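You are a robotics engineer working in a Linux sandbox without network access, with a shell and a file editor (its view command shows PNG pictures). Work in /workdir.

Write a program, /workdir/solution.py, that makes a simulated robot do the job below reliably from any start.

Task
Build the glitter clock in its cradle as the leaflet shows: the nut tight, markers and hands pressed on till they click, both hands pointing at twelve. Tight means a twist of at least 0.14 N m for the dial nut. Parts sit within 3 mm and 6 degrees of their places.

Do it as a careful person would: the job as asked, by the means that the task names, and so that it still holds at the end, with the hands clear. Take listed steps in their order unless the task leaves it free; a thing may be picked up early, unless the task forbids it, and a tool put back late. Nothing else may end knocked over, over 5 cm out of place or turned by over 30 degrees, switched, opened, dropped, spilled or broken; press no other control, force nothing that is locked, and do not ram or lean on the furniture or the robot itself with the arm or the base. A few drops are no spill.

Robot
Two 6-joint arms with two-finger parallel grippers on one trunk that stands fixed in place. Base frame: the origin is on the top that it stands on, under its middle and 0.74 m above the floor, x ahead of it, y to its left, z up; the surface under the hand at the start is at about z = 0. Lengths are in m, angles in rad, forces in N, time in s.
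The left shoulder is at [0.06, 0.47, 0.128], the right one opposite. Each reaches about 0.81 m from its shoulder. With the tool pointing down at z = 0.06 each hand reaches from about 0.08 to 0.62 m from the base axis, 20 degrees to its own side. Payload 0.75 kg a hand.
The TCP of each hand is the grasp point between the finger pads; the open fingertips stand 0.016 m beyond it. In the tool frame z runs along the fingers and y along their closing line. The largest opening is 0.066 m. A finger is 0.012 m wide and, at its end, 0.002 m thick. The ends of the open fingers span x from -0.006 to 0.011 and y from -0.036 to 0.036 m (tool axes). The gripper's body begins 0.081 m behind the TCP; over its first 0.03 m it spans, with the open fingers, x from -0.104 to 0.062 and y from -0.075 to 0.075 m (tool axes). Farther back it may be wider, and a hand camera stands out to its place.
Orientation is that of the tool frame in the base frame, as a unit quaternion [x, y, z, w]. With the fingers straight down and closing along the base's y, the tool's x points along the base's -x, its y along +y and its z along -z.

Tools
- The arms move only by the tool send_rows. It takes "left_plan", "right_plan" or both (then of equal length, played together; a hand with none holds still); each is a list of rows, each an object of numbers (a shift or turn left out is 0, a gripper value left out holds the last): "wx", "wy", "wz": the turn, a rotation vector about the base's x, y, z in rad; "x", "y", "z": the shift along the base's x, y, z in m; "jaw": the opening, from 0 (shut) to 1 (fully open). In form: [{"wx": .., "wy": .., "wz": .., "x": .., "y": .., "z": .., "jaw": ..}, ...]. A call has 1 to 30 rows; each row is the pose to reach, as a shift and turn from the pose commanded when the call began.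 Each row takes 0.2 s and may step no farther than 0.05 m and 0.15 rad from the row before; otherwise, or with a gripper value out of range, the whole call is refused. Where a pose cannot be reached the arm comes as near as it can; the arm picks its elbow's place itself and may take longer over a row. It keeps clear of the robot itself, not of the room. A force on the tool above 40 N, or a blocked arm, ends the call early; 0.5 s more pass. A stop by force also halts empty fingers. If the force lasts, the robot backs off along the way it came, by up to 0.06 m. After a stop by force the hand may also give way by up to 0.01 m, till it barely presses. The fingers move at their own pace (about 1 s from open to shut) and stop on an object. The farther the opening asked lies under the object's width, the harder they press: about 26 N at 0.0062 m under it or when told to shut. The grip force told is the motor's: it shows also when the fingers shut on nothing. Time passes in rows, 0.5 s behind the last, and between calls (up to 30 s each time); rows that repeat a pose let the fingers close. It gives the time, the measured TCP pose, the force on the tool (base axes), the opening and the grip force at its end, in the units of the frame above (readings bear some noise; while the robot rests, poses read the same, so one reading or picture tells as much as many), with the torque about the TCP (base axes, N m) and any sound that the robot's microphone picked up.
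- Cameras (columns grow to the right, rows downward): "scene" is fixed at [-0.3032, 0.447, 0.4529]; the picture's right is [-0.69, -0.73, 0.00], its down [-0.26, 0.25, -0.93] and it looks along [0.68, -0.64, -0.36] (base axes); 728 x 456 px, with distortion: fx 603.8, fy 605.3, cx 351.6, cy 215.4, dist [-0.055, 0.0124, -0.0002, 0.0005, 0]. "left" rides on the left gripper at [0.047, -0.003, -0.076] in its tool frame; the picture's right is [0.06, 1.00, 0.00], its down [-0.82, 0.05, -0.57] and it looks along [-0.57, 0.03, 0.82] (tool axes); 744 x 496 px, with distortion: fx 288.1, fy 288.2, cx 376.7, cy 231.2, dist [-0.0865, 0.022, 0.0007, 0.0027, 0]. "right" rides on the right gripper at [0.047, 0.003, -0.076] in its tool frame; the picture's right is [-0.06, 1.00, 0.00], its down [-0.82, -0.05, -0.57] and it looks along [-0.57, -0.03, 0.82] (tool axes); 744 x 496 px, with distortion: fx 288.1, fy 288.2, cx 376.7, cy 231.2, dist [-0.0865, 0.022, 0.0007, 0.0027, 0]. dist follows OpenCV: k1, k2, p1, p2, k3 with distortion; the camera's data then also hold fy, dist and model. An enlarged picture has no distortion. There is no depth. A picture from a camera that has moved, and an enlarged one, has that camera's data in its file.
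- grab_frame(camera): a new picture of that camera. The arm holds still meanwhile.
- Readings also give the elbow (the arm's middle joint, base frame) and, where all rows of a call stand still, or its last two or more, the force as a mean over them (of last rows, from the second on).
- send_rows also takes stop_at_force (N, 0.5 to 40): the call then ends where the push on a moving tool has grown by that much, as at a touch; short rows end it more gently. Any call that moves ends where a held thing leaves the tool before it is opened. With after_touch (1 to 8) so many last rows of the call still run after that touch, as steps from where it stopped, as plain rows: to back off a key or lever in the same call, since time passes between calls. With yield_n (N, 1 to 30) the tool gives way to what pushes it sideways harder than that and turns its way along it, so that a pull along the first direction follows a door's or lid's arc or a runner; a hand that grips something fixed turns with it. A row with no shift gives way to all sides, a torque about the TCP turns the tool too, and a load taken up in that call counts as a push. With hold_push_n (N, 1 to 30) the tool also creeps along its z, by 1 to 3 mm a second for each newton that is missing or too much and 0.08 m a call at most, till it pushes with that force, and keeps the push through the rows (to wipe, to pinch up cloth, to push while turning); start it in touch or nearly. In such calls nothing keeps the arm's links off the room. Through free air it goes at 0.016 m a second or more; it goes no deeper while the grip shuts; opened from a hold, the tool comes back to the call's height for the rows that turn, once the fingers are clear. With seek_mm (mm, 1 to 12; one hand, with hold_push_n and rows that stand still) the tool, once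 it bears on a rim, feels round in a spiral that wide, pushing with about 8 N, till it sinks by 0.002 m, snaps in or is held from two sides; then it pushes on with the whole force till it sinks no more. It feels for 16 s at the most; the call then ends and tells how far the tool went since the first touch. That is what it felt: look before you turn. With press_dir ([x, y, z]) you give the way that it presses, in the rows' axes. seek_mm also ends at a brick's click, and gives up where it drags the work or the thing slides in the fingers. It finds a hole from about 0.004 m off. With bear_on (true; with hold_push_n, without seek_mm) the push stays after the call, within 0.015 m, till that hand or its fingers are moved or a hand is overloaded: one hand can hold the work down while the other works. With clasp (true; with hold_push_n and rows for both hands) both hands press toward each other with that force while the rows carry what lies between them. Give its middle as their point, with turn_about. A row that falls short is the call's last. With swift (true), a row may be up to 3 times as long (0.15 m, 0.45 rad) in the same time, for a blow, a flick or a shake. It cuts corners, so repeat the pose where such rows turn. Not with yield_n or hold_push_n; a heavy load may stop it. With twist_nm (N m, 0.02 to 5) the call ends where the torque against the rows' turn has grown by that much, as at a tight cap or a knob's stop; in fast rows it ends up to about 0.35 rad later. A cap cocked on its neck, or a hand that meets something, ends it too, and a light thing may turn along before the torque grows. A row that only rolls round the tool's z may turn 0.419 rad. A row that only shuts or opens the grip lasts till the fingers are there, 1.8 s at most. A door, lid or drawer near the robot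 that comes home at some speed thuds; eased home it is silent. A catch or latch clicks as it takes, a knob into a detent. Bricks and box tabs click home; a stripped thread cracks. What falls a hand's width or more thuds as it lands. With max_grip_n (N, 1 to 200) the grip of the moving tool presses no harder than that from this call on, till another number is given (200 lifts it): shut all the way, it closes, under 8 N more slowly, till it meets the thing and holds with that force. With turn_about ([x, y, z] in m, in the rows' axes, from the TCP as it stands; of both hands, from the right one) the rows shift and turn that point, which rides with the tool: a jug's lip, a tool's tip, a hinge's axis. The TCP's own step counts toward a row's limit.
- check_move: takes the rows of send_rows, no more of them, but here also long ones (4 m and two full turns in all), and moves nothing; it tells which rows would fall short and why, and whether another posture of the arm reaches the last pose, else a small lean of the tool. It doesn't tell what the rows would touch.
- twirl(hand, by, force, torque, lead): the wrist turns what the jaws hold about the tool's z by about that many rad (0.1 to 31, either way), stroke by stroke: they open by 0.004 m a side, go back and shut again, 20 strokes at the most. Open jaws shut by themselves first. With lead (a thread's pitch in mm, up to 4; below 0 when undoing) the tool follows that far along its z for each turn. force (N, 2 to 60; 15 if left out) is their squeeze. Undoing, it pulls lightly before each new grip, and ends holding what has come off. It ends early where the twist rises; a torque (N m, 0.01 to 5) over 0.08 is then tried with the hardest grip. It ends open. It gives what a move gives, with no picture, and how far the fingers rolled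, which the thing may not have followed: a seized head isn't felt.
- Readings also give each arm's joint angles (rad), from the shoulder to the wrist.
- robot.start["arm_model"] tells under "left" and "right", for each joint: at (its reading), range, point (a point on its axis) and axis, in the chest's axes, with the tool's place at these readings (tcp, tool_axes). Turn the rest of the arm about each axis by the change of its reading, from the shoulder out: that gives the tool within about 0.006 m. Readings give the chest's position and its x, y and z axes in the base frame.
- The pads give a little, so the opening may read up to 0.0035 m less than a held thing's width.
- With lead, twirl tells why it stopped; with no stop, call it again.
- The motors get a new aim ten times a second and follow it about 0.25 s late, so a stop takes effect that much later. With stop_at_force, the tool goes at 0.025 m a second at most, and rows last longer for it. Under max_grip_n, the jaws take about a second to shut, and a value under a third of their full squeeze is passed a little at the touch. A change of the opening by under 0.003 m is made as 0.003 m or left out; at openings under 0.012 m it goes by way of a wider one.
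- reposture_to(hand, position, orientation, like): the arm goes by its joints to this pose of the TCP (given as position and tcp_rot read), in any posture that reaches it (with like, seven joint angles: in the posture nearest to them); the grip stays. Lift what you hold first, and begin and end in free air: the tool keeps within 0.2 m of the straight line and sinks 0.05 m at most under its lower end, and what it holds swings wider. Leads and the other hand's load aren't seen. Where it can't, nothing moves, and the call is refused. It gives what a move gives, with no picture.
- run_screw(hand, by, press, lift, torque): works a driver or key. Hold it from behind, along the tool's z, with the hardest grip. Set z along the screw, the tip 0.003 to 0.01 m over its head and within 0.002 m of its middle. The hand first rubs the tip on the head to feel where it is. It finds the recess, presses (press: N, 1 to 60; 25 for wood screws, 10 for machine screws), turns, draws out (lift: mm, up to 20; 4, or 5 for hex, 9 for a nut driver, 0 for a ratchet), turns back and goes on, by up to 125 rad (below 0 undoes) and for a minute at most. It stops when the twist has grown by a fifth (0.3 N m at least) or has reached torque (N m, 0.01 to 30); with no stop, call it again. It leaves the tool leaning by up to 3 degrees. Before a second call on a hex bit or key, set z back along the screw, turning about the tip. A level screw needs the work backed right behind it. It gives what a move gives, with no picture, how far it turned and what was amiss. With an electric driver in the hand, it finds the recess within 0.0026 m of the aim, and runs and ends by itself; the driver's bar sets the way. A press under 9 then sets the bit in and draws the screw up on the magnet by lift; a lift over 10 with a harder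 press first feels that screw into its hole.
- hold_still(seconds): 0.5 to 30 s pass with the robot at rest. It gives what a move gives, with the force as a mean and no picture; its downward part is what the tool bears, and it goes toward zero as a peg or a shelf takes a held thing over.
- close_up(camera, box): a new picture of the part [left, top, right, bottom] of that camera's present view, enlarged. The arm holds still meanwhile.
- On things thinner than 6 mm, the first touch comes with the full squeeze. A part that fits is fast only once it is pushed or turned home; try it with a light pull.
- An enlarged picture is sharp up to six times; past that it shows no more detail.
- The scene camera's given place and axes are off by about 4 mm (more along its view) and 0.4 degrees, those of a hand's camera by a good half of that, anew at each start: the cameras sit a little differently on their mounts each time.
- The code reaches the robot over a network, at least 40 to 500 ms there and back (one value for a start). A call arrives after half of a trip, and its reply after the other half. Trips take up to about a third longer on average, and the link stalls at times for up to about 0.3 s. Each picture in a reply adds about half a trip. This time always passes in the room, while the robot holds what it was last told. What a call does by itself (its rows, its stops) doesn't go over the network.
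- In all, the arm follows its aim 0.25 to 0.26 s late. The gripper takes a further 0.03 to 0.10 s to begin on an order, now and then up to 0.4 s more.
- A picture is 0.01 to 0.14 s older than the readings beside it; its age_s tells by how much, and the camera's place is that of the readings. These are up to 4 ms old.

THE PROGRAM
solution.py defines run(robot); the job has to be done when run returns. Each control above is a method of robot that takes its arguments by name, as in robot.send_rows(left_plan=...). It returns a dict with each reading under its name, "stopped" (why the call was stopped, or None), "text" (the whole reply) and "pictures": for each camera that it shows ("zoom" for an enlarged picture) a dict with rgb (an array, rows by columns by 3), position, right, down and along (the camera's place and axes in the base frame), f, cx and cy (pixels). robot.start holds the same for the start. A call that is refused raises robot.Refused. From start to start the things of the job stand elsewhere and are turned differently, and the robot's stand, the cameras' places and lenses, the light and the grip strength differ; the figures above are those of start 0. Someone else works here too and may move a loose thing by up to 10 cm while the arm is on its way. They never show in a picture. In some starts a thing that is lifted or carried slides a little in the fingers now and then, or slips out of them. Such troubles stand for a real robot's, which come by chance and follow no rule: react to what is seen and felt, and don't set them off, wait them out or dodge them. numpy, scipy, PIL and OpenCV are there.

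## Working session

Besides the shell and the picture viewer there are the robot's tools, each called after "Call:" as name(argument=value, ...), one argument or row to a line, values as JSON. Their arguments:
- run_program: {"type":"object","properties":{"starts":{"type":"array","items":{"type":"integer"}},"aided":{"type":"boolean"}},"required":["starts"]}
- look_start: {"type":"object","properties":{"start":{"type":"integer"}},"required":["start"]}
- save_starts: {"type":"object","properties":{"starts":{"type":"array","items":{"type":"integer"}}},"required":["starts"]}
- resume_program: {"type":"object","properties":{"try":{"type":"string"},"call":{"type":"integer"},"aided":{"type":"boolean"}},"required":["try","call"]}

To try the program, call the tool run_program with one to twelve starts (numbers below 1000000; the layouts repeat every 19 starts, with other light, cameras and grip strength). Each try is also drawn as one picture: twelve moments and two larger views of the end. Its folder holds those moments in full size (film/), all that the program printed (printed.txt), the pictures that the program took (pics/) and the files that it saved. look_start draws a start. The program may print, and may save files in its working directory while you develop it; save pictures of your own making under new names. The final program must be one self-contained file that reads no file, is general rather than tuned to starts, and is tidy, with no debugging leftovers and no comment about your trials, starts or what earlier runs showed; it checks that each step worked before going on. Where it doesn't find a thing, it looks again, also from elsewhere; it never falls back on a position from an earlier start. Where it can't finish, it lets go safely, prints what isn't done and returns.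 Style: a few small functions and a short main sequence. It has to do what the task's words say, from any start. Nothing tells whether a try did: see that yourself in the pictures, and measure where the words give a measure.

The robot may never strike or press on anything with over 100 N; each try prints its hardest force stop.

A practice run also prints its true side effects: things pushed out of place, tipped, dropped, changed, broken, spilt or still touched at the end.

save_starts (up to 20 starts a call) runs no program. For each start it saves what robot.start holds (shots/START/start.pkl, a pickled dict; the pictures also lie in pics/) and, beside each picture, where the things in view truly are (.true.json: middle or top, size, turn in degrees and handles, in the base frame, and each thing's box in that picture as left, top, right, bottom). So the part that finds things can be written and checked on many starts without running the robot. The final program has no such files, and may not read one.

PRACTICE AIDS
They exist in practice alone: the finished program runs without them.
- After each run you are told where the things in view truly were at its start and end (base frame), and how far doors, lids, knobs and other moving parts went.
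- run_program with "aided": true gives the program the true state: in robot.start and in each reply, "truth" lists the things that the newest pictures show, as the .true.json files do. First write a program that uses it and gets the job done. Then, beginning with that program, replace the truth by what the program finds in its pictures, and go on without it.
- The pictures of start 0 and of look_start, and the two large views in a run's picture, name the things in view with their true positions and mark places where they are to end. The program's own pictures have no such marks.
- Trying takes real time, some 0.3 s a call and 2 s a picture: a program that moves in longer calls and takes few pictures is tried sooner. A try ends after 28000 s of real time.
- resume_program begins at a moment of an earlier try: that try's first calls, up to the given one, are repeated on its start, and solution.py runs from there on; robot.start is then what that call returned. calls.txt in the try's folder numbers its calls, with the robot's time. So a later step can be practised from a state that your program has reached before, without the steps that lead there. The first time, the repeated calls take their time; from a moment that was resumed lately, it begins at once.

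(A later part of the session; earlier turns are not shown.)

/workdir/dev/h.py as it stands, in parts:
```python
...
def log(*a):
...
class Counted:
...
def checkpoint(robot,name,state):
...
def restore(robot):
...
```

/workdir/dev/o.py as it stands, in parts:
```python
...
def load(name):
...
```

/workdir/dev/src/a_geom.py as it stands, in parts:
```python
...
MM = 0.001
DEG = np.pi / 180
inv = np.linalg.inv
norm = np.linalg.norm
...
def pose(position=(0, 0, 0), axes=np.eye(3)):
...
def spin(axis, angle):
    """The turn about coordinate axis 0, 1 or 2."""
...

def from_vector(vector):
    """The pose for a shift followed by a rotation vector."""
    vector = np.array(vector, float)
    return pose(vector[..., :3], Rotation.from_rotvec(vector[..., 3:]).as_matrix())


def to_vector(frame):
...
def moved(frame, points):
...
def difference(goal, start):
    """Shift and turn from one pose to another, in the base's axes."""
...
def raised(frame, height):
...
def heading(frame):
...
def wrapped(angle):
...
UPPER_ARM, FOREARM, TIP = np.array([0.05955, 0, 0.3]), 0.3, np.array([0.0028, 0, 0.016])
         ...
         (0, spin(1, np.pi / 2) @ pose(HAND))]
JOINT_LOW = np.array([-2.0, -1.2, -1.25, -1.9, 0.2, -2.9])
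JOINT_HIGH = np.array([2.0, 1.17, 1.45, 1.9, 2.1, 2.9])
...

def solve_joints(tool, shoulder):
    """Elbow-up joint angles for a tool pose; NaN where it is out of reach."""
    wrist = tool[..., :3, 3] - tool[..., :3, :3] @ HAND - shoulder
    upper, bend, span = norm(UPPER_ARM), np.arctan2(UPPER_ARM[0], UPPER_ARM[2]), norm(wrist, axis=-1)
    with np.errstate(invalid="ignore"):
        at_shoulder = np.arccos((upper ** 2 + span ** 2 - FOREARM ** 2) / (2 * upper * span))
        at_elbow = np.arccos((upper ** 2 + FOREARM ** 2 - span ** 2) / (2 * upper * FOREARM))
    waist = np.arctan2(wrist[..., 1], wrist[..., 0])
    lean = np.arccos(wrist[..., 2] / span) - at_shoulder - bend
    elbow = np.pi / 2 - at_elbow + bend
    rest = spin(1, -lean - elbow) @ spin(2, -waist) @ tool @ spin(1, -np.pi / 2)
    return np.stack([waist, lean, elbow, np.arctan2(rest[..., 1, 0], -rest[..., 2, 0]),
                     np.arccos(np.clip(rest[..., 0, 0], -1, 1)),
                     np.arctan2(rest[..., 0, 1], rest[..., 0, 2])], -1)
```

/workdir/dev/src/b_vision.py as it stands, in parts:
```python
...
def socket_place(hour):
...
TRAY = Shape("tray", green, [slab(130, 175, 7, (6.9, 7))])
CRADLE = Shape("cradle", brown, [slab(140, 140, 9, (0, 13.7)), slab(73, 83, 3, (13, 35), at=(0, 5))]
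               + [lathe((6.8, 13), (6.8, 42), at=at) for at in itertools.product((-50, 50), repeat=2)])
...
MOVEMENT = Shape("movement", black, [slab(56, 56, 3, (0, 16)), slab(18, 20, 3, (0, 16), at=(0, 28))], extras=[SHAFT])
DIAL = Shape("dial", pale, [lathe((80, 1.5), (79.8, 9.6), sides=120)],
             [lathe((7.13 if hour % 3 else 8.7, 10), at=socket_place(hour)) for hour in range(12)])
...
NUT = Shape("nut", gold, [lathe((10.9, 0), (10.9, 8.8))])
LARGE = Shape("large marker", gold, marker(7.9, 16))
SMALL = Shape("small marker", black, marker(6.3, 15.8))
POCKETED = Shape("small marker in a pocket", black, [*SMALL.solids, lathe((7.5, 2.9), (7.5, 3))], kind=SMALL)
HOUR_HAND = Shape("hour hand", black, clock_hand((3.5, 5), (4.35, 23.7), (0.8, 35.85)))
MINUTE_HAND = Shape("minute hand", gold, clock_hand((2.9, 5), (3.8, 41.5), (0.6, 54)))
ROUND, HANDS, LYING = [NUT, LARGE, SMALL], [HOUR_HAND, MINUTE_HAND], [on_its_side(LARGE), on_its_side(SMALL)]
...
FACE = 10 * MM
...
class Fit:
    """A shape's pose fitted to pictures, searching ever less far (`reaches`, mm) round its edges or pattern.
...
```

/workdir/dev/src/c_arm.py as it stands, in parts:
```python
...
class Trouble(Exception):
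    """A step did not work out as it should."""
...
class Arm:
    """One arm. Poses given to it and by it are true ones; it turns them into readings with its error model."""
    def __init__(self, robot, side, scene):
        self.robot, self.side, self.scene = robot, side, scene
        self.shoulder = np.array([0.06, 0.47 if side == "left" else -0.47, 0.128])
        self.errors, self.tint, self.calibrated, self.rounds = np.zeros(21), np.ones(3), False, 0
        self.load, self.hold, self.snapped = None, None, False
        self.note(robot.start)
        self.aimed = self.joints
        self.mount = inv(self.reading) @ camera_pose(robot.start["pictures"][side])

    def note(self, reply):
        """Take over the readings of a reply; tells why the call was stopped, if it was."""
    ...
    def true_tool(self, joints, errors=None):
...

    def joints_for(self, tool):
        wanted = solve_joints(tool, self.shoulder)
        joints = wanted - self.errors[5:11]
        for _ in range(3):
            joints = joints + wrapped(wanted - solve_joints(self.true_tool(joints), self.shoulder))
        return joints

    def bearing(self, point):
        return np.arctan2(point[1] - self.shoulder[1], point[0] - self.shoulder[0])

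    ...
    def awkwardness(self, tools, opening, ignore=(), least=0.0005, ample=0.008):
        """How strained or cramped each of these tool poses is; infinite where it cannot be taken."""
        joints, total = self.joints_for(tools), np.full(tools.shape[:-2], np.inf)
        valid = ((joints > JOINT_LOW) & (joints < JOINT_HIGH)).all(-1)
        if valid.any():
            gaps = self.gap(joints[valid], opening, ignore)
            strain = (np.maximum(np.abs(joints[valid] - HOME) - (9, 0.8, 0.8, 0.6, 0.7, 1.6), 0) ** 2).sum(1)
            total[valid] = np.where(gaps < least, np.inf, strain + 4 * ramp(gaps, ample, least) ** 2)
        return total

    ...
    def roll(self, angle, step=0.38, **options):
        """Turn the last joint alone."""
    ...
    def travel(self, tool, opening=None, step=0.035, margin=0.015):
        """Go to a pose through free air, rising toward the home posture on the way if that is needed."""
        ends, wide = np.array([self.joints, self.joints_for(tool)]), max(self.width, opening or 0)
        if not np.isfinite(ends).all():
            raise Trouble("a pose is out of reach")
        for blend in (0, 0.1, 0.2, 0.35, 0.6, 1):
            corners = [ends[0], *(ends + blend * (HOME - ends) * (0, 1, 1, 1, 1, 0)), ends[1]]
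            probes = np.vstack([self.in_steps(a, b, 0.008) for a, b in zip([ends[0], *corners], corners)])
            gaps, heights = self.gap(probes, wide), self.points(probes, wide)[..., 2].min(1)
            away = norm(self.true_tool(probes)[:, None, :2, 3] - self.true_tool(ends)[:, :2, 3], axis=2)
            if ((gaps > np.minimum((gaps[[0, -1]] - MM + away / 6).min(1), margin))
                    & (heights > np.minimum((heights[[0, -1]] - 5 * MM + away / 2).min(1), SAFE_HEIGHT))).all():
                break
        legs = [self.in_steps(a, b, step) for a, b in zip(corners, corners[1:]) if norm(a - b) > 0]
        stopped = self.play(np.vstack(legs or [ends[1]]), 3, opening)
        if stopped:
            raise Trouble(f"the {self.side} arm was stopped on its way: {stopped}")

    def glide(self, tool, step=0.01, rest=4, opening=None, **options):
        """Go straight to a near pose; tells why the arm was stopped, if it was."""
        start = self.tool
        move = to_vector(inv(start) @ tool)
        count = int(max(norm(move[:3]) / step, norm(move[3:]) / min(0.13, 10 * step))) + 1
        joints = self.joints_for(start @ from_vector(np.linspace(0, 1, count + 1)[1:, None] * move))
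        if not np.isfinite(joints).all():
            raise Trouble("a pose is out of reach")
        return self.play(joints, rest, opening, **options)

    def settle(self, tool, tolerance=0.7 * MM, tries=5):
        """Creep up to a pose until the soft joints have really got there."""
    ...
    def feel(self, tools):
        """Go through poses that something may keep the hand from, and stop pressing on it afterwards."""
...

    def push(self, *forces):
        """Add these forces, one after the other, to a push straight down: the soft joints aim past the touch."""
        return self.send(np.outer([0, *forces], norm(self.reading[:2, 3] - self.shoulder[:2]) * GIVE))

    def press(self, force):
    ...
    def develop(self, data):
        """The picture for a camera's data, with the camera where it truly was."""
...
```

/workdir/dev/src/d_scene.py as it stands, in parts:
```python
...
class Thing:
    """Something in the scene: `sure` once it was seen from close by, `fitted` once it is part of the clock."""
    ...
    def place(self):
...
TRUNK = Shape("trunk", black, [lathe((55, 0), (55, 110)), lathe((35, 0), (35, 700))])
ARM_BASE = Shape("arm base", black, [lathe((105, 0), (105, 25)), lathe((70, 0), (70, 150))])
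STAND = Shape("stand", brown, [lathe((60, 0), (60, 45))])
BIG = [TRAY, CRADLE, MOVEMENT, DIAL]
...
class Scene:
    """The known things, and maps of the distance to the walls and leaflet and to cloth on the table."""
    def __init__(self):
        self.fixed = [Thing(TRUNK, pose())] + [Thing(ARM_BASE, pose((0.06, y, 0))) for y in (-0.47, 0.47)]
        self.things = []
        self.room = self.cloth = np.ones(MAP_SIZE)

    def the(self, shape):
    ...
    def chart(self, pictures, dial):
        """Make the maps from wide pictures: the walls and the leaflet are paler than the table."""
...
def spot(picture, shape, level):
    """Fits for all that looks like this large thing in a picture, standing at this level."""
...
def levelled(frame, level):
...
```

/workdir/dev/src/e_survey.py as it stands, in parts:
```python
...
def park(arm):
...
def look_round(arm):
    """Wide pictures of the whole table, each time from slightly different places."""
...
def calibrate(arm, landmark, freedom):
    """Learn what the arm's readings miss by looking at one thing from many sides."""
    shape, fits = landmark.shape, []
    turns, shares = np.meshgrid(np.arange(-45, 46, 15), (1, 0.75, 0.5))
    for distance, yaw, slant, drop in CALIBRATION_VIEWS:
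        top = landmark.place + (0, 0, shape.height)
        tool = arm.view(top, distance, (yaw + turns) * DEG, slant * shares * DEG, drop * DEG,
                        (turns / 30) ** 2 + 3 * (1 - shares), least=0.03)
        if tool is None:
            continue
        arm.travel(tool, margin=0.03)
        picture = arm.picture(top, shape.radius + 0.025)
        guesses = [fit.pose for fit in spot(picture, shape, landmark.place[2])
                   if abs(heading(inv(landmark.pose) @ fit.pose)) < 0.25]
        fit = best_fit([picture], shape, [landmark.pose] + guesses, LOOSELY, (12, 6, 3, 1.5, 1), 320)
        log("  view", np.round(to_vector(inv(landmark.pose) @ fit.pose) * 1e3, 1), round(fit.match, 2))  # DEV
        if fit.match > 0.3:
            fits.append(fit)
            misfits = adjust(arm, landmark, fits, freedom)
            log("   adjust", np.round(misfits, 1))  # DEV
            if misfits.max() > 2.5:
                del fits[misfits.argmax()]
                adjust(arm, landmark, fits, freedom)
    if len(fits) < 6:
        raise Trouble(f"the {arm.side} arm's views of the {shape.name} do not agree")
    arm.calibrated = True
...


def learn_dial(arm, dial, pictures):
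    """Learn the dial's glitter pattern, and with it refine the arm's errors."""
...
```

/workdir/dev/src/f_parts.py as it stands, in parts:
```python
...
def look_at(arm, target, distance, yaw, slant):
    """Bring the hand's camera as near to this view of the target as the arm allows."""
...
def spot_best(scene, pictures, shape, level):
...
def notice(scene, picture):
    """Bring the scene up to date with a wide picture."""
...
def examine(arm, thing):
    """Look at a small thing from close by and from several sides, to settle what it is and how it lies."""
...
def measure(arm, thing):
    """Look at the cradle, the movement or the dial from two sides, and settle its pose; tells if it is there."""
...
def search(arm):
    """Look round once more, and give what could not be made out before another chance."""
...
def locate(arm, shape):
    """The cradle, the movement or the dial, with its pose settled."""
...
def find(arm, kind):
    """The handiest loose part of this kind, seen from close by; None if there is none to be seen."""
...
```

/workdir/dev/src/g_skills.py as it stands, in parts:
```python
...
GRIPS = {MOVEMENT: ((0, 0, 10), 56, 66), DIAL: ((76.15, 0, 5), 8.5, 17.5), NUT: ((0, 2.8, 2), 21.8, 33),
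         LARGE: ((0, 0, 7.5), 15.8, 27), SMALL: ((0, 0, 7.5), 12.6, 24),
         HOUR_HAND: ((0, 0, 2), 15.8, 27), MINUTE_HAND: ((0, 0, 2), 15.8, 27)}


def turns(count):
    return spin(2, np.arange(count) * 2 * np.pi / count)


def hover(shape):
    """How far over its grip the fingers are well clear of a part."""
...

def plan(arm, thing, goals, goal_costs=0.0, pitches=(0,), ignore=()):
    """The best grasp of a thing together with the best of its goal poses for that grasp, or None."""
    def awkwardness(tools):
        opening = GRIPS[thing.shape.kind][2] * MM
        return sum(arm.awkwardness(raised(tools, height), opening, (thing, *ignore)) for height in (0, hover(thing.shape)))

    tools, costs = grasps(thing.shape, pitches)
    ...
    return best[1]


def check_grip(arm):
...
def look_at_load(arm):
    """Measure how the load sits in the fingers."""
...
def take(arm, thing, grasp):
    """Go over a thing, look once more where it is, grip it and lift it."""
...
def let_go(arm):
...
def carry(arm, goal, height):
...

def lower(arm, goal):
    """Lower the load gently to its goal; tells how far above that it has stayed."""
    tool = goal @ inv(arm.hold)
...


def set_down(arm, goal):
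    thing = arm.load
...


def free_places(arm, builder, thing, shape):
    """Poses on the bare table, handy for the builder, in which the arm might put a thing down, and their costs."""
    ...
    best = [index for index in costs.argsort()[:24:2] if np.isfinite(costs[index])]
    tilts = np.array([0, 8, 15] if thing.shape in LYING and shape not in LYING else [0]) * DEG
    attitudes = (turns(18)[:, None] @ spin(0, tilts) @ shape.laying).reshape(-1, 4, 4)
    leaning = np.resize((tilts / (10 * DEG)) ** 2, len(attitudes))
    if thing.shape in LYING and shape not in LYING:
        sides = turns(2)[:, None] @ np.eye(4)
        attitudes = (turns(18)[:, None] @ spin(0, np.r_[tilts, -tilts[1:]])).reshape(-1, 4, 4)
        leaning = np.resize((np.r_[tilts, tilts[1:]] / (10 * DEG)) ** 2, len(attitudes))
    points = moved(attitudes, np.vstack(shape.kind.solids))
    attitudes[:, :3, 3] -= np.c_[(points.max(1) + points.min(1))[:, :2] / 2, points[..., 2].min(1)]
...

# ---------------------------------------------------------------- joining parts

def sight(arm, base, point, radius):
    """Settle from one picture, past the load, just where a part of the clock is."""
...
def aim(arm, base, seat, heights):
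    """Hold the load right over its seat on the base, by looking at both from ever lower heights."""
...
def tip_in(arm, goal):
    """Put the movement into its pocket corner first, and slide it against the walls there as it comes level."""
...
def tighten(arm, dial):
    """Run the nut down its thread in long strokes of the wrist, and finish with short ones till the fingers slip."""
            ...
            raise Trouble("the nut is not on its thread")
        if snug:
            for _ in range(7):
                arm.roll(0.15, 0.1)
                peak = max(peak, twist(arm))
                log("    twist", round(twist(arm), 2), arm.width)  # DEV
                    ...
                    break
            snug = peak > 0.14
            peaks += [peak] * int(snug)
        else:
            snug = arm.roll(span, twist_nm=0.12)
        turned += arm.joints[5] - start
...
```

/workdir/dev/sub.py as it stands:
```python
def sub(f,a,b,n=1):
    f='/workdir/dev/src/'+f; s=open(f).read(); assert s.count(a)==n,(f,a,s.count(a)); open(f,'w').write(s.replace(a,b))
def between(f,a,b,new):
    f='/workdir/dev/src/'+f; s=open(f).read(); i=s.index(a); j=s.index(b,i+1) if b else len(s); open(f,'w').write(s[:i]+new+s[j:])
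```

```bash
cd /workdir/dev; python3 - <<'E'
from sub import *
between('g_skills.py','''    tilts = np.array([0, 8, 15] if''','''

# ---------------------------------------------------------------- joining''','''    tilts = np.array([0, 8, 15] if thing.shape in LYING and shape not in LYING else [0]) * DEG
    attitudes = (turns(18)[:, None] @ spin(0, -tilts) @ shape.laying).reshape(-1, 4, 4)
    points = moved(attitudes, np.vstack(shape.kind.solids))
    attitudes[:, :3, 3] -= np.c_[(points.max(1) + points.min(1))[:, :2] / 2, points[..., 2].min(1)]
    lengthwise = (spots[best] - builder.shoulder)[:, :2] / reach[best, None] @ attitudes[:, :2, 2].T
    costs = costs[best, None] + np.resize((tilts / (10 * DEG)) ** 2, len(attitudes)) + 3 * lengthwise ** 2
    return (pose(spots[best])[:, None] @ attitudes).reshape(-1, 4, 4), costs.ravel()
''')
sub('g_skills.py','''def turns(count):''','''CHANCE = np.random.default_rng(1)


def turns(count):''')
sub('g_skills.py','''MINUTE_HAND: ((0, 0, 2), 15.8, 27)}


CHANCE''','''MINUTE_HAND: ((0, 0, 2), 15.8, 27)}
CHANCE''')
sub('g_skills.py','pitches=(0,), ignore=()):','pitches=(0,)):')
sub('g_skills.py','''        opening = GRIPS[thing.shape.kind][2] * MM
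        return sum(arm.awkwardness(raised(tools, height), opening, (thing, *ignore)) for height in (0, hover(thing.shape)))
''','''        return sum(arm.awkwardness(raised(tools, height), GRIPS[thing.shape.kind][2] * MM, [thing])
                   for height in (0, 6 * MM, hover(thing.shape)))
''')
between('g_skills.py','def lower(','def set_down(','')
sub('g_skills.py','''    lower(arm, goal)
''','''    arm.lower(goal @ inv(arm.hold))
''')
sub('c_arm.py','''    def push(self''','''    def lower(self, tool):
        """Come gently down to a pose; tells how far above it the hand has stayed."""
        height = (self.tool - tool)[2, 3] - 2 * MM
        self.feel(pose([(0, 0, z) for z in np.linspace(height, -MM, int(abs(height) / (3 * MM)) + 2)]) @ tool)
        log("   lower", np.round(difference(self.tool, tool) * 1e3, 1), self.force)  # DEV
        return (self.tool - tool)[2, 3]

    def push(self''')
# out of reach: come as near as possible
sub('a_geom.py','''def solve_joints(tool, shoulder):
    """Elbow-up joint angles for a tool pose; NaN where it is out of reach."""
''','''def solve_joints(tool, shoulder, stretch=0.9999):
    """Elbow-up joint angles for a tool pose; out of reach, those of the arm stretched toward it."""
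''')
sub('a_geom.py','''    with np.errstate(invalid="ignore"):
        at_shoulder = np.arccos((upper ** 2 + span ** 2 - FOREARM ** 2) / (2 * upper * span))
        at_elbow = np.arccos((upper ** 2 + FOREARM ** 2 - span ** 2) / (2 * upper * FOREARM))
''','''    chord = np.clip(span, 0.05, stretch * (upper + FOREARM))
    at_shoulder = np.arccos((upper ** 2 + chord ** 2 - FOREARM ** 2) / (2 * upper * chord))
    at_elbow = np.arccos((upper ** 2 + FOREARM ** 2 - chord ** 2) / (2 * upper * FOREARM))
''')
sub('a_geom.py','-1.2, -1.25, -1.9','-1.2, -1.1, -1.9')
between('c_arm.py','    def joints_for(','    def bearing(','''    def joints_for(self, tool):
        joints = wanted = solve_joints(tool, self.shoulder, 0.997)
        for _ in range(3):
            joints = joints + wrapped(wanted - solve_joints(self.true_tool(joints), self.shoulder))
        return joints

''')
sub('c_arm.py','''        if not np.isfinite(ends).all():
            raise Trouble("a pose is out of reach")
''','')
sub('c_arm.py','''        joints = self.joints_for(start @ from_vector(np.linspace(0, 1, count + 1)[1:, None] * move))
        if not np.isfinite(joints).all():
            raise Trouble("a pose is out of reach")
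''','''        joints = self.joints_for(start @ from_vector(np.linspace(0, 1, count + 1)[1:, None] * move))
''')
sub('c_arm.py','''        valid = ((joints > JOINT_LOW) & (joints < JOINT_HIGH)).all(-1)
''','''        valid = ((joints > JOINT_LOW) & (joints < JOINT_HIGH)).all(-1)
        valid &= solve_joints(tools, self.shoulder)[..., 2] > JOINT_LOW[2]
''')
sub('c_arm.py','''        self.load, self.hold, self.snapped = None, None, False
''','''        self.partner, self.load, self.hold, self.snapped = None, None, None, False
''')
sub('g_skills.py','''        if snug:
            for _ in range(7):
''','''        if snug:
            arm.push(3, 6)
            for _ in range(7):
''')
sub('g_skills.py','''            snug = peak > 0.14
''','''            arm.push(-6)
            snug = peak > 0.14
''')
sub('g_skills.py','arm.roll(span, twist_nm=0.12)','arm.roll(span, 0.38 if turned < 28 else 0.15, twist_nm=0.12)')
s=open('src/g_skills.py').read()+'''

# Heights over the dial's underside, in mm: of the rim that a part has to get past, and of where it comes to rest.
SEATS = {NUT: (29.8, 14.5), LARGE: (10, 5), SMALL: (10, 5), HOUR_HAND: (29.8, 21), MINUTE_HAND: (35.8, 30)}


def insert(arm, dial, seat):
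    """Line the load up with its seat on the dial and lower it; tells how far past the rim it has got."""
    depth = np.subtract(*SEATS[arm.load.shape]) * MM
    arm.glide(raised(dial.pose @ seat, depth + 8 * MM) @ inv(arm.hold), step=0.005)
    aim(arm, dial, seat, [depth + 8 * MM])
    tool = dial.pose @ seat @ inv(arm.hold)
    arm.settle(raised(tool, depth + 2 * MM), 0.45 * MM, 8)
    return depth - arm.lower(raised(tool, max(depth - 8 * MM, 0) if arm.load.shape in HANDS else 0))


def press_from_above(arm, dial, part, force):
    """Press on a part that stands loose in its seat, with the fingertips together or, for a hand, astride the pin."""
    sight(arm, dial, part.middle, 0.05)
    tool = pose(part.place + (0, 0, part.shape.height), arm.tool[:3, :3])
    arm.glide(raised(tool, 0.012), opening=7 * MM if part.shape in HANDS else 0, rest=8)
    arm.settle(raised(tool, 4 * MM), 0.6 * MM, 6)
    arm.lower(tool)
    arm.press(force)
    arm.glide(raised(tool, 0.02), step=0.005)


def click_in(arm, dial, seat):
    """Press the load into its seat on the dial till it clicks, and let it go."""
    part, (rim, rest), arm.snapped = arm.load, SEATS[arm.load.shape], False
    carry(arm, dial.pose @ seat, (rim - rest + 25) * MM)
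    aim(arm, dial, seat, [(rim - rest + 20) * MM])
    for force in (27, 29, 31, 33, 33):
        depth = insert(arm, dial, seat)
        if depth > 0.7 * MM or force > 27:
            arm.press(force)
            look_at_load(arm)
            depth = rim * MM - (part.place - dial.place)[2]
        log("   pressed", force, round(depth * 1e3, 1), arm.snapped)  # DEV
        if arm.snapped or depth > 2 * MM:
            break
    else:
        raise Trouble(f"the {part.shape.name} does not go in")
    let_go(arm)
    part.pose, part.fitted = dial.pose @ seat, True
    for force in (29, 34, 38):
        if not arm.snapped:
            press_from_above(arm, dial, part, force)
    if not arm.snapped:
        part.fitted = False
        raise Trouble(f"the {part.shape.name} has not clicked")
'''
open('src/g_skills.py','w').write(s)
E
cat > src/h_job.py <<'E'
from g_skills import *  # DEV


# ---------------------------------------------------------------- fetching parts with both arms

def work_with(arm):
    """Get the other arm out of the way; the helping arm is calibrated on the tray when it is first needed."""
    park(arm.partner)
    if not arm.calibrated:
        arm.errors = 0 * arm.errors
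        look_round(arm)
        calibrate(arm, copy.copy(arm.scene.the(TRAY)), 0.003)


def bring_nearer(builder, thing):
    """Move a part to where the builder can take it well, standing it up on the way if it lies on its side."""
    for arm, shape in itertools.product((builder, builder.partner), dict.fromkeys([thing.shape.kind, thing.shape])):
        if shape is POCKETED or not plan(arm, thing, *free_places(arm, builder, thing, shape), PITCHES):
            continue
        if arm is not builder:
            work_with(arm)
            if thing.shape in BIG:
                measure(arm, thing)
            elif examine(arm, thing) is not thing or thing.shape.kind is not shape.kind:
                return
        choice = plan(arm, thing, *free_places(arm, builder, thing, shape), PITCHES)
        if choice:
            take(arm, thing, choice[0])
            return set_down(arm, choice[1])
        thing.sure = False
    thing.setbacks += 1
    if thing.setbacks > 2:
        raise Trouble(f"the {thing.shape.name} cannot be gripped")


PITCHES = (-30, -20, -10, 0, 10, 20, 30)


def fetch(arm, kind, base, seats):
    """Take a part of this kind in a grasp that suits one of its seats on the base; tells which."""
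    for _ in range(8):
        work_with(arm)
        thing = locate(arm, kind) if kind in BIG else find(arm, kind)
        if thing is None:
            raise Trouble(f"no {kind.name} is to be seen")
        choice = thing.shape not in LYING and plan(arm, thing, base.pose @ seats, pitches=(-10, 0, 10))
        if choice:
            take(arm, thing, choice[0])
            return inv(base.pose) @ choice[1]
        bring_nearer(arm, thing)
    raise Trouble(f"the {kind.name} cannot be brought within reach")


# ---------------------------------------------------------------- the steps of the leaflet

POCKET_FLOOR, DIAL_SEAT = 29.3 * MM, 12.7 * MM


def survey(arm):
    """Find the things on the table, and calibrate the arm on the dial."""
    def discover(shape, level):
        fit = spot_best(scene, pictures, shape, level)
        if fit is None:
            raise Trouble(f"the {shape.name} is not to be seen")
        log("  discovered", shape.name, to_vector(fit.pose) * 1e3, round(fit.match, 2))  # DEV
        scene.things.append(Thing(shape, levelled(fit.pose, level)))
        return scene.things[-1]

    scene, arm.errors, arm.calibrated, DIAL.pattern = arm.scene, 0 * arm.errors, False, None
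    scene.things.clear()
    park(arm.partner)
    pictures = look_round(arm)
    dial = discover(DIAL, STAND.height)
    scene.chart(pictures, dial)
    learn_dial(arm, dial, calibrate(arm, dial, 0.02))
    pictures = [arm.develop(picture.data) for picture in pictures]
    scene.chart(pictures, dial)
    for shape in (CRADLE, MOVEMENT, TRAY):
        discover(shape, 0)
    for picture in pictures:
        notice(scene, picture)


def inspect(arm, thing):
    """The pose that a part which was just put down truly has."""
    pictures = []
    for yaw in (-55 * DEG, 55 * DEG):
        look_at(arm, thing.middle, thing.shape.radius + 0.12, yaw, 30)
        pictures.append(arm.picture(thing.middle + (0, 0, thing.shape.height), thing.shape.radius + 0.01))
    fit = Fit(pictures, thing.shape, thing.pose, (3, 3, 3, 5, 5, 5), (6, 4, 2, 1, 0.5))
    log("  inspected", thing.shape.name, np.round(difference(fit.pose, thing.pose) * 1e3, 1), round(fit.match, 2))  # DEV
    thing.pose, thing.sure = fit.pose, fit.match > 0.25
    return fit.pose


def is_at(thing, frame, shift, turn):
    miss = difference(thing.pose, frame)
    log("  is_at", thing.shape.name, np.round(miss * 1e3, 1))  # DEV
    return thing.sure and norm(miss[:2]) < shift and abs(miss[2]) < 2.5 * MM and norm(miss[3:]) < turn


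def fit_movement(arm):
    cradle, movement = locate(arm, CRADLE), arm.scene.the(MOVEMENT)
    seat = fetch(arm, MOVEMENT, cradle, pose([(0, 0, POCKET_FLOOR)]))
    carry(arm, cradle.pose @ seat, 0.04)
    aim(arm, cradle, seat, (0.03, 0.012))
    tip_in(arm, cradle.pose @ seat)
    let_go(arm)
    inspect(arm, movement)
    if not is_at(movement, cradle.pose @ seat, 8 * MM, 4 * DEG):
        raise Trouble("the movement does not lie in its pocket")
    cradle.pose, movement.pose = levelled(movement.pose, 0), levelled(movement.pose, POCKET_FLOOR)
    cradle.fitted = movement.fitted = True


def glimpse(arm, movement):
    """Hold the dial beside the movement, to see past it where that is."""
    aside = pose(-1.45 * inv(arm.hold)[:3, 3] * (1, 1, 0))
    tools = raised(movement.pose, DIAL_SEAT + 0.05) @ turns(12) @ aside @ inv(arm.hold)
    costs = arm.awkwardness(tools, arm.width) + wrapped(np.arange(12) * np.pi / 6) ** 2
    if np.isfinite(costs.min()):
        arm.travel(tools[costs.argmin()], step=0.025)
        look_at_load(arm)
        sight(arm, movement, movement.middle, 0.05)


def fit_dial(arm):
    scene = arm.scene
    movement, dial = locate(arm, MOVEMENT), locate(arm, DIAL)
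    if dial.place[2] > 0.03 and norm(dial.place - movement.place) > 0.1:
        scene.stand.pose = levelled(dial.pose, 0)
    seat = fetch(arm, DIAL, movement, pose([(0, 0, DIAL_SEAT)]))
    glimpse(arm, movement)
    goal = movement.pose @ seat
    carry(arm, goal, 0.05)
    for _ in range(3):
        for height in (0.04, 0.033, 0.025):
            look_at_load(arm)
            arm.settle(raised(goal, height) @ inv(arm.hold), 0.6 * MM, 6)
        if arm.lower(goal @ inv(arm.hold)) < 4 * MM:
            break
    let_go(arm)
    inspect(arm, dial)
    if not is_at(dial, goal, 4 * MM, 4 * DEG):
        raise Trouble("the dial does not lie on the movement")
    dial.pose, dial.fitted = levelled(dial.pose, POCKET_FLOOR + DIAL_SEAT), True
    for thing in (movement, scene.the(CRADLE)):
        thing.pose[:2, 3] = dial.place[:2]


def start_nut(arm):
    dial, (rim, rest) = locate(arm, DIAL), SEATS[NUT]
    seat = fetch(arm, NUT, dial, pose((0, 0, rest * MM)) @ turns(24))
    nut = arm.load
    carry(arm, dial.pose @ seat, (rim - rest + 25) * MM)
    aim(arm, dial, seat, [(rim - rest + 20) * MM])
    if not any(insert(arm, dial, seat) > (rim - rest - 3) * MM for _ in range(4)):
        raise Trouble("the nut does not go down the shaft")
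    let_go(arm)
    nut.pose, nut.fitted = raised(dial.pose, FACE), True


def tighten_nut(arm):
    tighten(arm, locate(arm, DIAL))


def fit_marker(arm, hour):
    dial, kind = locate(arm, DIAL), SMALL if hour % 3 else LARGE
    click_in(arm, dial, fetch(arm, kind, dial, pose(MM * np.r_[socket_place(hour), SEATS[kind][1]]) @ turns(24)))


def fit_hand(arm, kind):
    dial = locate(arm, DIAL)
    click_in(arm, dial, fetch(arm, kind, dial, pose([(0, 0, SEATS[kind][1] * MM)])))


STEPS = [("finding the parts", survey), ("the movement", fit_movement), ("the dial", fit_dial),
         ("putting on the nut", start_nut), ("tightening the nut", tighten_nut),
         *[(f"the marker at {hour}", fit_marker, hour) for hour in (12, 3, 6, 9, 1, 2, 4, 5, 7, 8, 10, 11)],
         ("the hour hand", fit_hand, HOUR_HAND), ("the minute hand", fit_hand, MINUTE_HAND)]


# ---------------------------------------------------------------- the main sequence

def recover(builder, thorough):
    """Lift the hands, look at the table afresh, and put down what is held."""
    for arm in (builder, builder.partner):
        if arm.tool[2, 3] < 0.12:
            arm.glide(raised(arm.tool, 0.04), step=0.006)
    if builder.scene.the(TRAY) is None:
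        return
    arm = builder.partner if builder.partner.load else builder
    work_with(arm)
    search(arm)
    if arm.load:
        check_grip(arm)
        goals, costs = free_places(arm, builder, arm.load, arm.load.shape)
        if arm.load.shape is DIAL:
            goals, costs = raised(arm.scene.stand.pose, STAND.height)[None], 0
        costs = costs + arm.awkwardness(raised(goals, 8 * MM) @ inv(arm.hold), GRIPS[arm.load.shape][2] * MM)
        set_down(arm, goals[costs.argmin()])
    elif thorough:
        work_with(builder.partner)
        search(builder.partner)
    work_with(builder)


def attempt(builder, name, step, *details):
    """Carry out a step, starting it afresh after trouble; tells whether it is done."""
    for count in range(6):
        try:
            if count:
                recover(builder, count % 3 == 2)
            log("STEP", name, count, "t", builder.robot.t, "call", builder.robot.n)  # DEV
            step(builder, *details)
            return True
        except (Trouble, builder.robot.Refused) as trouble:
            print(f"Trouble with {name}: {trouble}")
            log("TROUBLE", name, trouble)  # DEV
    return False


def run(robot):
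    scene = Scene()
    builder, helper = Arm(robot, "right", scene), Arm(robot, "left", scene)
    builder.partner, helper.partner = helper, builder
    for index, step in enumerate(STEPS):
        if not attempt(builder, *step):
            print("Not done:", ", ".join(name for name, *_ in STEPS[index:]))
            break
    park(builder)
E
python3 - <<'E'
import sys; sys.path.insert(0,'/workdir/dev')
from sub import *
sub('d_scene.py','''        self.fixed = [Thing(TRUNK, pose())] + [Thing(ARM_BASE, pose((0.06, y, 0))) for y in (-0.47, 0.47)]
''','''        self.stand = Thing(STAND, pose((0, 0, -1)))
        self.fixed = [self.stand, Thing(TRUNK, pose())] + [Thing(ARM_BASE, pose((0.06, y, 0))) for y in (-0.47, 0.47)]
''')
E
cat > x2.py <<'E'
"""dev main: the job with a checkpoint after each step; resumes from the checkpoint it is started at"""
import sys; sys.path.insert(0,'/workdir/dev')
from h import *
import h_job
from h_job import *
del log
import builtins,traceback
_l=builtins.log
def quiet(*tags): builtins.log=lambda *a: None if str(a[0]).strip().startswith(tags) else _l(*a)
np.set_printoptions(linewidth=200,formatter={'float':lambda v:f'{v:5.1f}'})
def T(robot,names=('adle',' nut','dial','ment')):
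    robot.grab_frame(camera='right'); log('      TRUTH',[(x['name'][-6:],x['centre'],x['yaw'],x['tilt']) for x in robot.truth if x['name'][-4:] in names])
def begin(robot):
    robot=Counted(robot)
    if robot.start['t']>1:
        name,st,r=restore(robot); R,L=st['R'],st['L']
        for a in(L,R):
            for k,v in dict(aimed=a.joints,snapped=False,rounds=0).items(): a.__dict__.setdefault(k,v)
            a.note(r)
        for t in R.scene.things: t.__dict__.setdefault('setbacks',0)
        R.scene.__dict__.setdefault('stand',R.scene.fixed[-1])
    else:
        scene=Scene(); R,L=Arm(robot,'right',scene),Arm(robot,'left',scene); st=dict(R=R,L=L,done=0)
    R.partner,L.partner=L,R
    return robot,st,R,L
def go(robot,st,R,steps=None,tries=None):
    for i in steps or range(st['done'],len(STEPS)):
        t0=time.process_time()
        try: ok=attempt(R,*STEPS[i])
        except Exception: log(traceback.format_exc()); raise
        log('  cpu',round(time.process_time()-t0,1))
        if not ok: log('FAILED',STEPS[i][0]); return
        st['done']=i+1; checkpoint(robot,f's{i:02d}',st)
    park(R); log('FINISHED',robot.t,robot.n)
E
cat > /workdir/solution.py <<'E'
import sys; sys.path.insert(0,'/workdir/dev')
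from x2 import *
quiet('settle')
def run(robot):
    robot,st,R,L=begin(robot)
    go(robot,st,R,[18,9,10,11])
E
python3 -c "
import sys; sys.path.insert(0,'/workdir/dev')
from x2 import *
print([ (i,s[0]) for i,s in enumerate(STEPS)])"
```

```text
[(0, 'finding the parts'), (1, 'the movement'), (2, 'the dial'), (3, 'putting on the nut'), (4, 'tightening the nut'), (5, 'the marker at 12'), (6, 'the marker at 3'), (7, 'the marker at 6'), (8, 'the marker at 9'), (9, 'the marker at 1'), (10, 'the marker at 2'), (11, 'the marker at 4'), (12, 'the marker at 5'), (13, 'the marker at 7'), (14, 'the marker at 8'), (15, 'the marker at 10'), (16, 'the marker at 11'), (17, 'the hour hand'), (18, 'the minute hand')]
```

Call:
resume_program(
  try="037_start0",
  call=431,
  aided=true,
)

```text
start 0: the program crashed; ended at 1022 s after 111 calls; force stops 0; side effects: none; picture: runs/038_start0/film.png
truly, at the start (base frame, m): clock cradle middle [0.404, -0.241, 0.021], turned -178.0 degrees; clock movement middle [0.113, -0.256, 0.024], turned -76.0 degrees; glitter clock dial middle [0.408, -0.453, 0.05], turned -84.0 degrees; dial nut middle [0.437, -0.04, 0.005], turned -122.0 degrees; small hour marker middle [0.192, 0.111, 0.007], turned 105.0 degrees; small hour marker middle [0.308, 0.034, 0.012], turned -90.0 degrees; large hour marker middle [0.308, 0.079, 0.012], turned -90.0 degrees; small hour marker middle [0.353, 0.034, 0.012], turned -90.0 degrees; small hour marker middle [0.263, -0.011, 0.012], turned -90.0 degrees; large hour marker middle [0.308, -0.056, 0.012], turned -90.0 degrees; small hour marker middle [0.236, -0.134, 0.007], turned 20.0 degrees; small hour marker middle [0.308, -0.011, 0.012], turned -90.0 degrees; large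 hour marker middle [0.317, -0.142, 0.008], turned 90.0 degrees; small hour marker middle [0.482, 0.025, 0.007], turned -17.0 degrees; small hour marker middle [0.278, -0.198, 0.007], turned -131.0 degrees; large hour marker middle [0.113, -0.051, 0.008], turned 40.0 degrees
truly, at the end (base frame, m): clock cradle middle [0.407, -0.235, 0.021], turned 158.0 degrees; glitter clock dial middle [0.407, -0.235, 0.047], turned 158.0 degrees; small hour marker middle [0.192, 0.111, 0.007], turned 105.0 degrees; small hour marker middle [0.308, 0.034, 0.012], turned -90.0 degrees; large hour marker middle [0.308, 0.079, 0.012], turned -90.0 degrees; small hour marker middle [0.353, 0.034, 0.012], turned -90.0 degrees; small hour marker middle [0.263, -0.011, 0.012], turned -90.0 degrees; large hour marker middle [0.308, -0.056, 0.012], turned -90.0 degrees; small hour marker middle [0.236, -0.134, 0.007], turned 20.0 degrees; small hour marker middle [0.308, -0.011, 0.012], turned -90.0 degrees; large hour marker middle [0.317, -0.142, 0.008], turned 90.0 degrees; small hour marker middle [0.482, 0.025, 0.007], turned -17.0 degrees; small hour marker middle [0.278, -0.198, 0.007], turned -131.0 degrees; large hour marker middle [0.113, -0.051, 0.008], turned 40.0 degrees; hour hand middle [0.401, -0.249, 0.067], turned 157.0 degrees; minute hand middle [0.178, -0.017, 0.004], turned 59.0 degrees
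Trouble with the minute hand: the left arm's views of the tray do not agree
Traceback (most recent call last):
  File "solution.py", line 6, in run
    go(robot,st,R,[18,9,10,11])
    ~~^^^^^^^^^^^^^^^^^^^^^^^^^
  File "/workdir/dev/x2.py", line 29, in go
    try: ok=attempt(R,*STEPS[i])
            ~~~~~~~^^^^^^^^^^^^^
  File "/workdir/dev/src/h_job.py", line 215, in attempt
    step(builder, *details)
    ~~~~^^^^^^^^^^^^^^^^^^^
  File "/workdir/dev/src/h_job.py", line 174, in fit_hand
    click_in(arm, dial, fetch(arm, kind, dial, pose([(0, 0, SEATS[kind][1] * MM)])))
                        ~~~~~^^^^^^^^^^^^^^^^^^^^^^^^^^^^^^^^^^^^^^^^^^^^^^^^^^^^^^
  File "/workdir/dev/src/h_job.py", line 43, in fetch
    thing = locate(arm, kind) if kind in BIG else find(arm, kind)
                                                  ~~~~^^^^^^^^^^^
  File "/workdir/dev/src/f_parts.py", line 170, in find
    examine(arm, thing)
    ~~~~~~~^^^^^^^^^^^^
  File "/workdir/dev/src/f_parts.py", line 105, in examine
    match, shape, frame = recognise(pictures, thing, scene.level(thing.middle))
                          ~~~~~~~~~^^^^^^^^^^^^^^^^^^^^^^^^^^^^^^^^^^^^^^^^^^^^
  File "/workdir/dev/src/f_parts.py", line 81, in recognise
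    for shape in ROUND + HANDS + LYING + [POCKETED] * (level > 0):
                                         ~~~~~~~~~~~^~~~~~~~~~~~~
TypeError: can't multiply sequence by non-int of type 'numpy.bool'
```

```bash
cd /workdir/runs; cat 038*/log.txt | grep -v "pic " | cut -c1-220; tail -5 038*/printed.txt
```

```text
RESTORED /workdir/dev/cp/037_start0_hour.npy 0.0006000000000000727
STEP the minute hand 0 t 800.0 call 431
   recognise [('nut', 0.02), ('large marker', 0.03), ('minute hand', 0.57), ('lying large marker', 0.11), ('lying large marker', 0.11)]
  examined minute hand [504.0  72.7   4.4] 104 0.57
  plan minute hand right inf inf
  plan minute hand right inf inf
  plan minute hand left 9.7 4.6
  view [  6.4   0.3   8.3 -43.5 -25.6  39.6] 0.47
   adjust [  0.2]
  view [-11.1 -13.0   1.2 -14.9 -22.4 -22.6] 0.7
   adjust [  1.3   1.1]
  view [ -7.9  -0.8  -1.3 -18.5  -7.8 -23.5] 0.46
   adjust [  1.7   0.9   0.6]
  view [ -8.9  -2.6   1.2  14.1  -7.3   4.4] 0.62
   adjust [  1.5   1.3   1.3   1.0]
  view [  7.4 -15.8   0.9   2.5   2.1   5.3] 0.93
   adjust [  5.5   2.6   8.0   7.2  12.2]
  view [ -8.1  -2.2  -2.9  17.9 -28.1  17.2] 0.83
   adjust [  2.8   3.0   3.6   0.6   4.9]
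  view [ -6.7  -7.5  -1.4   5.8  -8.3   6.8] 0.89
   adjust [  5.3   2.0   3.0   1.1   7.5]
  view [-14.9 -16.1  -2.6  12.2  -0.4   3.2] 0.98
   adjust [  4.2   2.2  11.1   6.7   8.6]
TROUBLE the minute hand the left arm's views of the tray do not agree
STEP the minute hand 1 t 889.2 call 479
  plan minute hand right inf inf
  plan minute hand right inf inf
  plan minute hand left 10.2 5.3
  view [  7.1 -15.7   7.9 -41.8 -38.9  40.0] 0.98
   adjust [  0.1]
  view [ -3.3   2.4   1.2  -2.8   1.5  -3.0] 0.9
   adjust [  0.2   0.2]
  view [  2.0  -0.8   1.0   3.6  -0.7   0.5] 0.98
   adjust [  0.2   0.2   0.1]
  view [  1.2   1.1  -0.2   0.8   1.7   0.7] 0.98
   adjust [  0.3   0.3   0.2   0.1]
  view [  0.2  -0.2   0.1  -0.9   0.6   1.8] 0.89
   adjust [  0.4   0.4   0.3   0.2   0.4]
  view [ -1.5  -0.4  -1.4   1.5 -35.5   2.2] 0.84
   adjust [  0.9   1.2   0.8   0.7   0.6   4.5]
  view [ -0.6  -0.2   0.1  -1.1   2.9   0.5] 0.98
   adjust [  0.6   0.4   0.4   0.2   0.3   0.5]
  view [ -0.1   0.1   0.1  -0.6   1.8  -0.0] 0.93
   adjust [  0.6   0.4   0.4   0.3   0.3   0.5   0.2]
   recognise [('nut', 0.1), ('large marker', 0.12), ('minute hand', 0.56), ('lying large marker', 0.14), ('lying large marker', 0.09)]
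  examined minute hand [500.6  75.4   4.3] 106 0.56
  plan minute hand left 9.3 4.0
   hover [  0.1   0.2   0.0   0.1   0.5 -17.4] 0.47
   gripped 0.0148 [ -0.1   0.8   0.1   4.6  -0.8  -1.6]
   hold [  0.4  -0.3   0.1  -2.3  -6.2 -17.7] 0.46 0.0148
   hold [  0.1   0.1  -0.1   1.8  -2.8   2.5] 0.47 0.0148
   lower [  0.4   0.6  -0.2   1.3   1.0   1.9] [ -0.8   0.4  -0.8]
   recognise [('nut', 0.04), ('large marker', 0.03), ('minute hand', 0.27), ('lying large marker', 0.12), ('lying large marker', 0.11)]
  examined unknown [193.6 -22.0   8.0] 0 0.27
Traceback (most recent call last):
  File "/workdir/dev/x2.py", line 29, in go
    try: ok=attempt(R,*STEPS[i])
            ~~~~~~~^^^^^^^^^^^^^
  File "/workdir/dev/src/h_job.py", line 215, in attempt
    step(builder, *details)
    ~~~~^^^^^^^^^^^^^^^^^^^
  File "/workdir/dev/src/h_job.py", line 174, in fit_hand
    click_in(arm, dial, fetch(arm, kind, dial, pose([(0, 0, SEATS[kind][1] * MM)])))
                        ~~~~~^^^^^^^^^^^^^^^^^^^^^^^^^^^^^^^^^^^^^^^^^^^^^^^^^^^^^^
  File "/workdir/dev/src/h_job.py", line 43, in fetch
    thing = locate(arm, kind) if kind in BIG else find(arm, kind)
                                                  ~~~~^^^^^^^^^^^
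  File "/workdir/dev/src/f_parts.py", line 170, in find
    examine(arm, thing)
    ~~~~~~~^^^^^^^^^^^^
  File "/workdir/dev/src/f_parts.py", line 105, in examine
    match, shape, frame = recognise(pictures, thing, scene.level(thing.middle))
                          ~~~~~~~~~^^^^^^^^^^^^^^^^^^^^^^^^^^^^^^^^^^^^^^^^^^^^
  File "/workdir/dev/src/f_parts.py", line 81, in recognise
    for shape in ROUND + HANDS + LYING + [POCKETED] * (level > 0):
                                         ~~~~~~~~~~~^~~~~~~~~~~~~
TypeError: can't multiply sequence by non-int of type 'numpy.bool'

                          ~~~~~~~~~^^^^^^^^^^^^^^^^^^^^^^^^^^^^^^^^^^^^^^^^^^^^
  File "/workdir/dev/src/f_parts.py", line 81, in recognise
    for shape in ROUND + HANDS + LYING + [POCKETED] * (level > 0):
                                         ~~~~~~~~~~~^~~~~~~~~~~~~
TypeError: can't multiply sequence by non-int of type 'numpy.bool'
```

```bash
cd /workdir/dev; python3 - <<'E'
from sub import *
sub('f_parts.py','[POCKETED] * (level > 0)','[POCKETED] * int(0 < level < 0.01)')
E
grep -n -B1 "view \|recognise\|hover\|hold" ../runs/038*/log.txt | grep pic | awk '{print $3}' | tr '\n' ' '; grep -c pic ../runs/038*/log.txt; export OMP_NUM_THREADS=1; python3 o.py 038 4 400 8 9 10 11 12 13 14 15
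```

```text
4 8 9 10 11 12 13 14 15 27 28 29 30 31 32 33 34 38 39 40 41 45 shape, 50
```

View /tmp/m1.png

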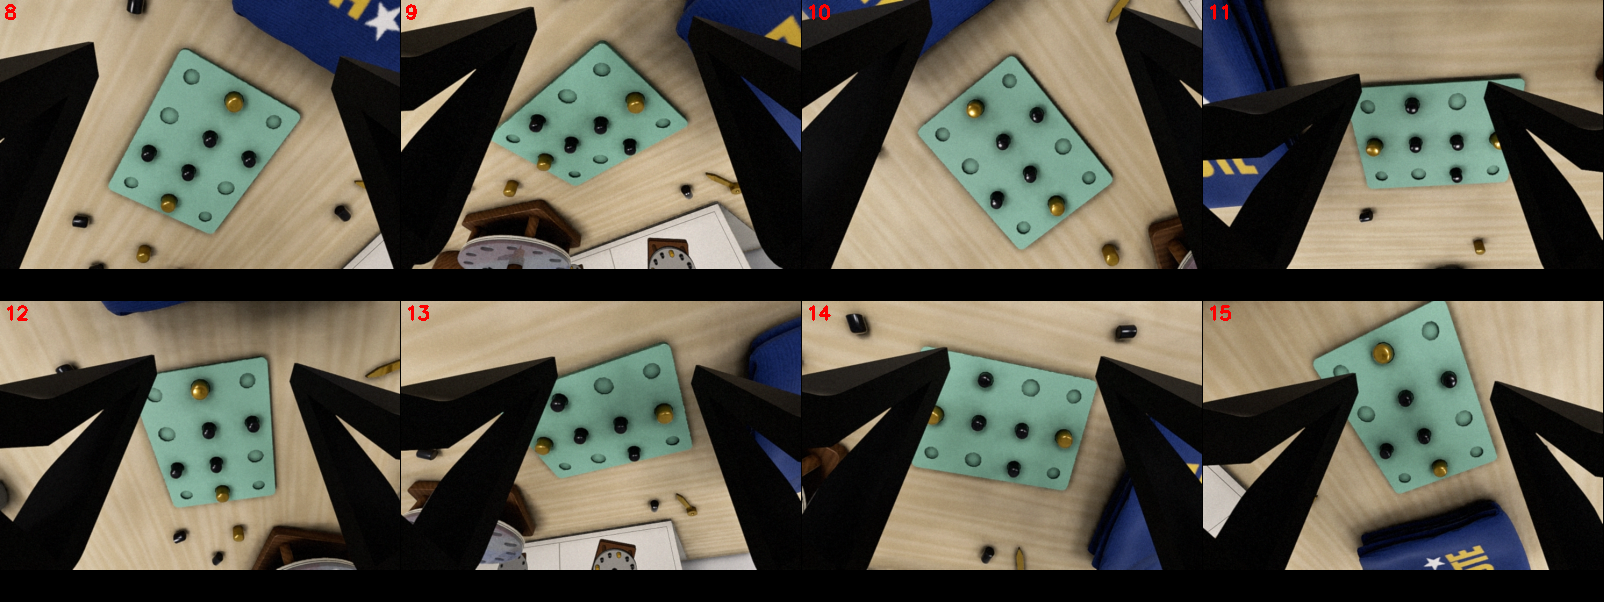

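```bash
cd /workdir/dev; python3 - <<'E'
from sub import *
sub('e_survey.py','''        guesses = [fit.pose for fit in spot(picture, shape, landmark.place[2])
                   if abs(heading(inv(landmark.pose) @ fit.pose)) < 0.25]
''','''        guesses = [guess for fit in spot(picture, shape, landmark.place[2]) for guess in fit.pose @ turns(2)
                   if abs(heading(inv(landmark.pose) @ guess)) < 0.25]
''')
sub('g_skills.py','''def turns(count):
    return spin(2, np.arange(count) * 2 * np.pi / count)


''','')
sub('a_geom.py','''def from_vector(''','''def turns(count):
    return spin(2, np.arange(count) * 2 * np.pi / count)


def from_vector(''')
E
tail -32 ../runs/038*/log.txt | grep -v "^ *File\|^    " | head -30; export OMP_NUM_THREADS=1; python3 o.py 038 4 400 38 39 40 41 43 45 47 49
```

```text
  pic 44 call 535 t 1009.4
  pic 45 call 536 t 1009.4
   recognise [('nut', 0.04), ('large marker', 0.03), ('minute hand', 0.27), ('lying large marker', 0.12), ('lying large marker', 0.11)]
  examined unknown [193.6 -22.0   8.0] 0 0.27
  pic 46 call 538 t 1015.8
  pic 47 call 539 t 1015.8
  pic 48 call 541 t 1021.2
  pic 49 call 542 t 1021.2
Traceback (most recent call last):
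TypeError: can't multiply sequence by non-int of type 'numpy.bool'
```

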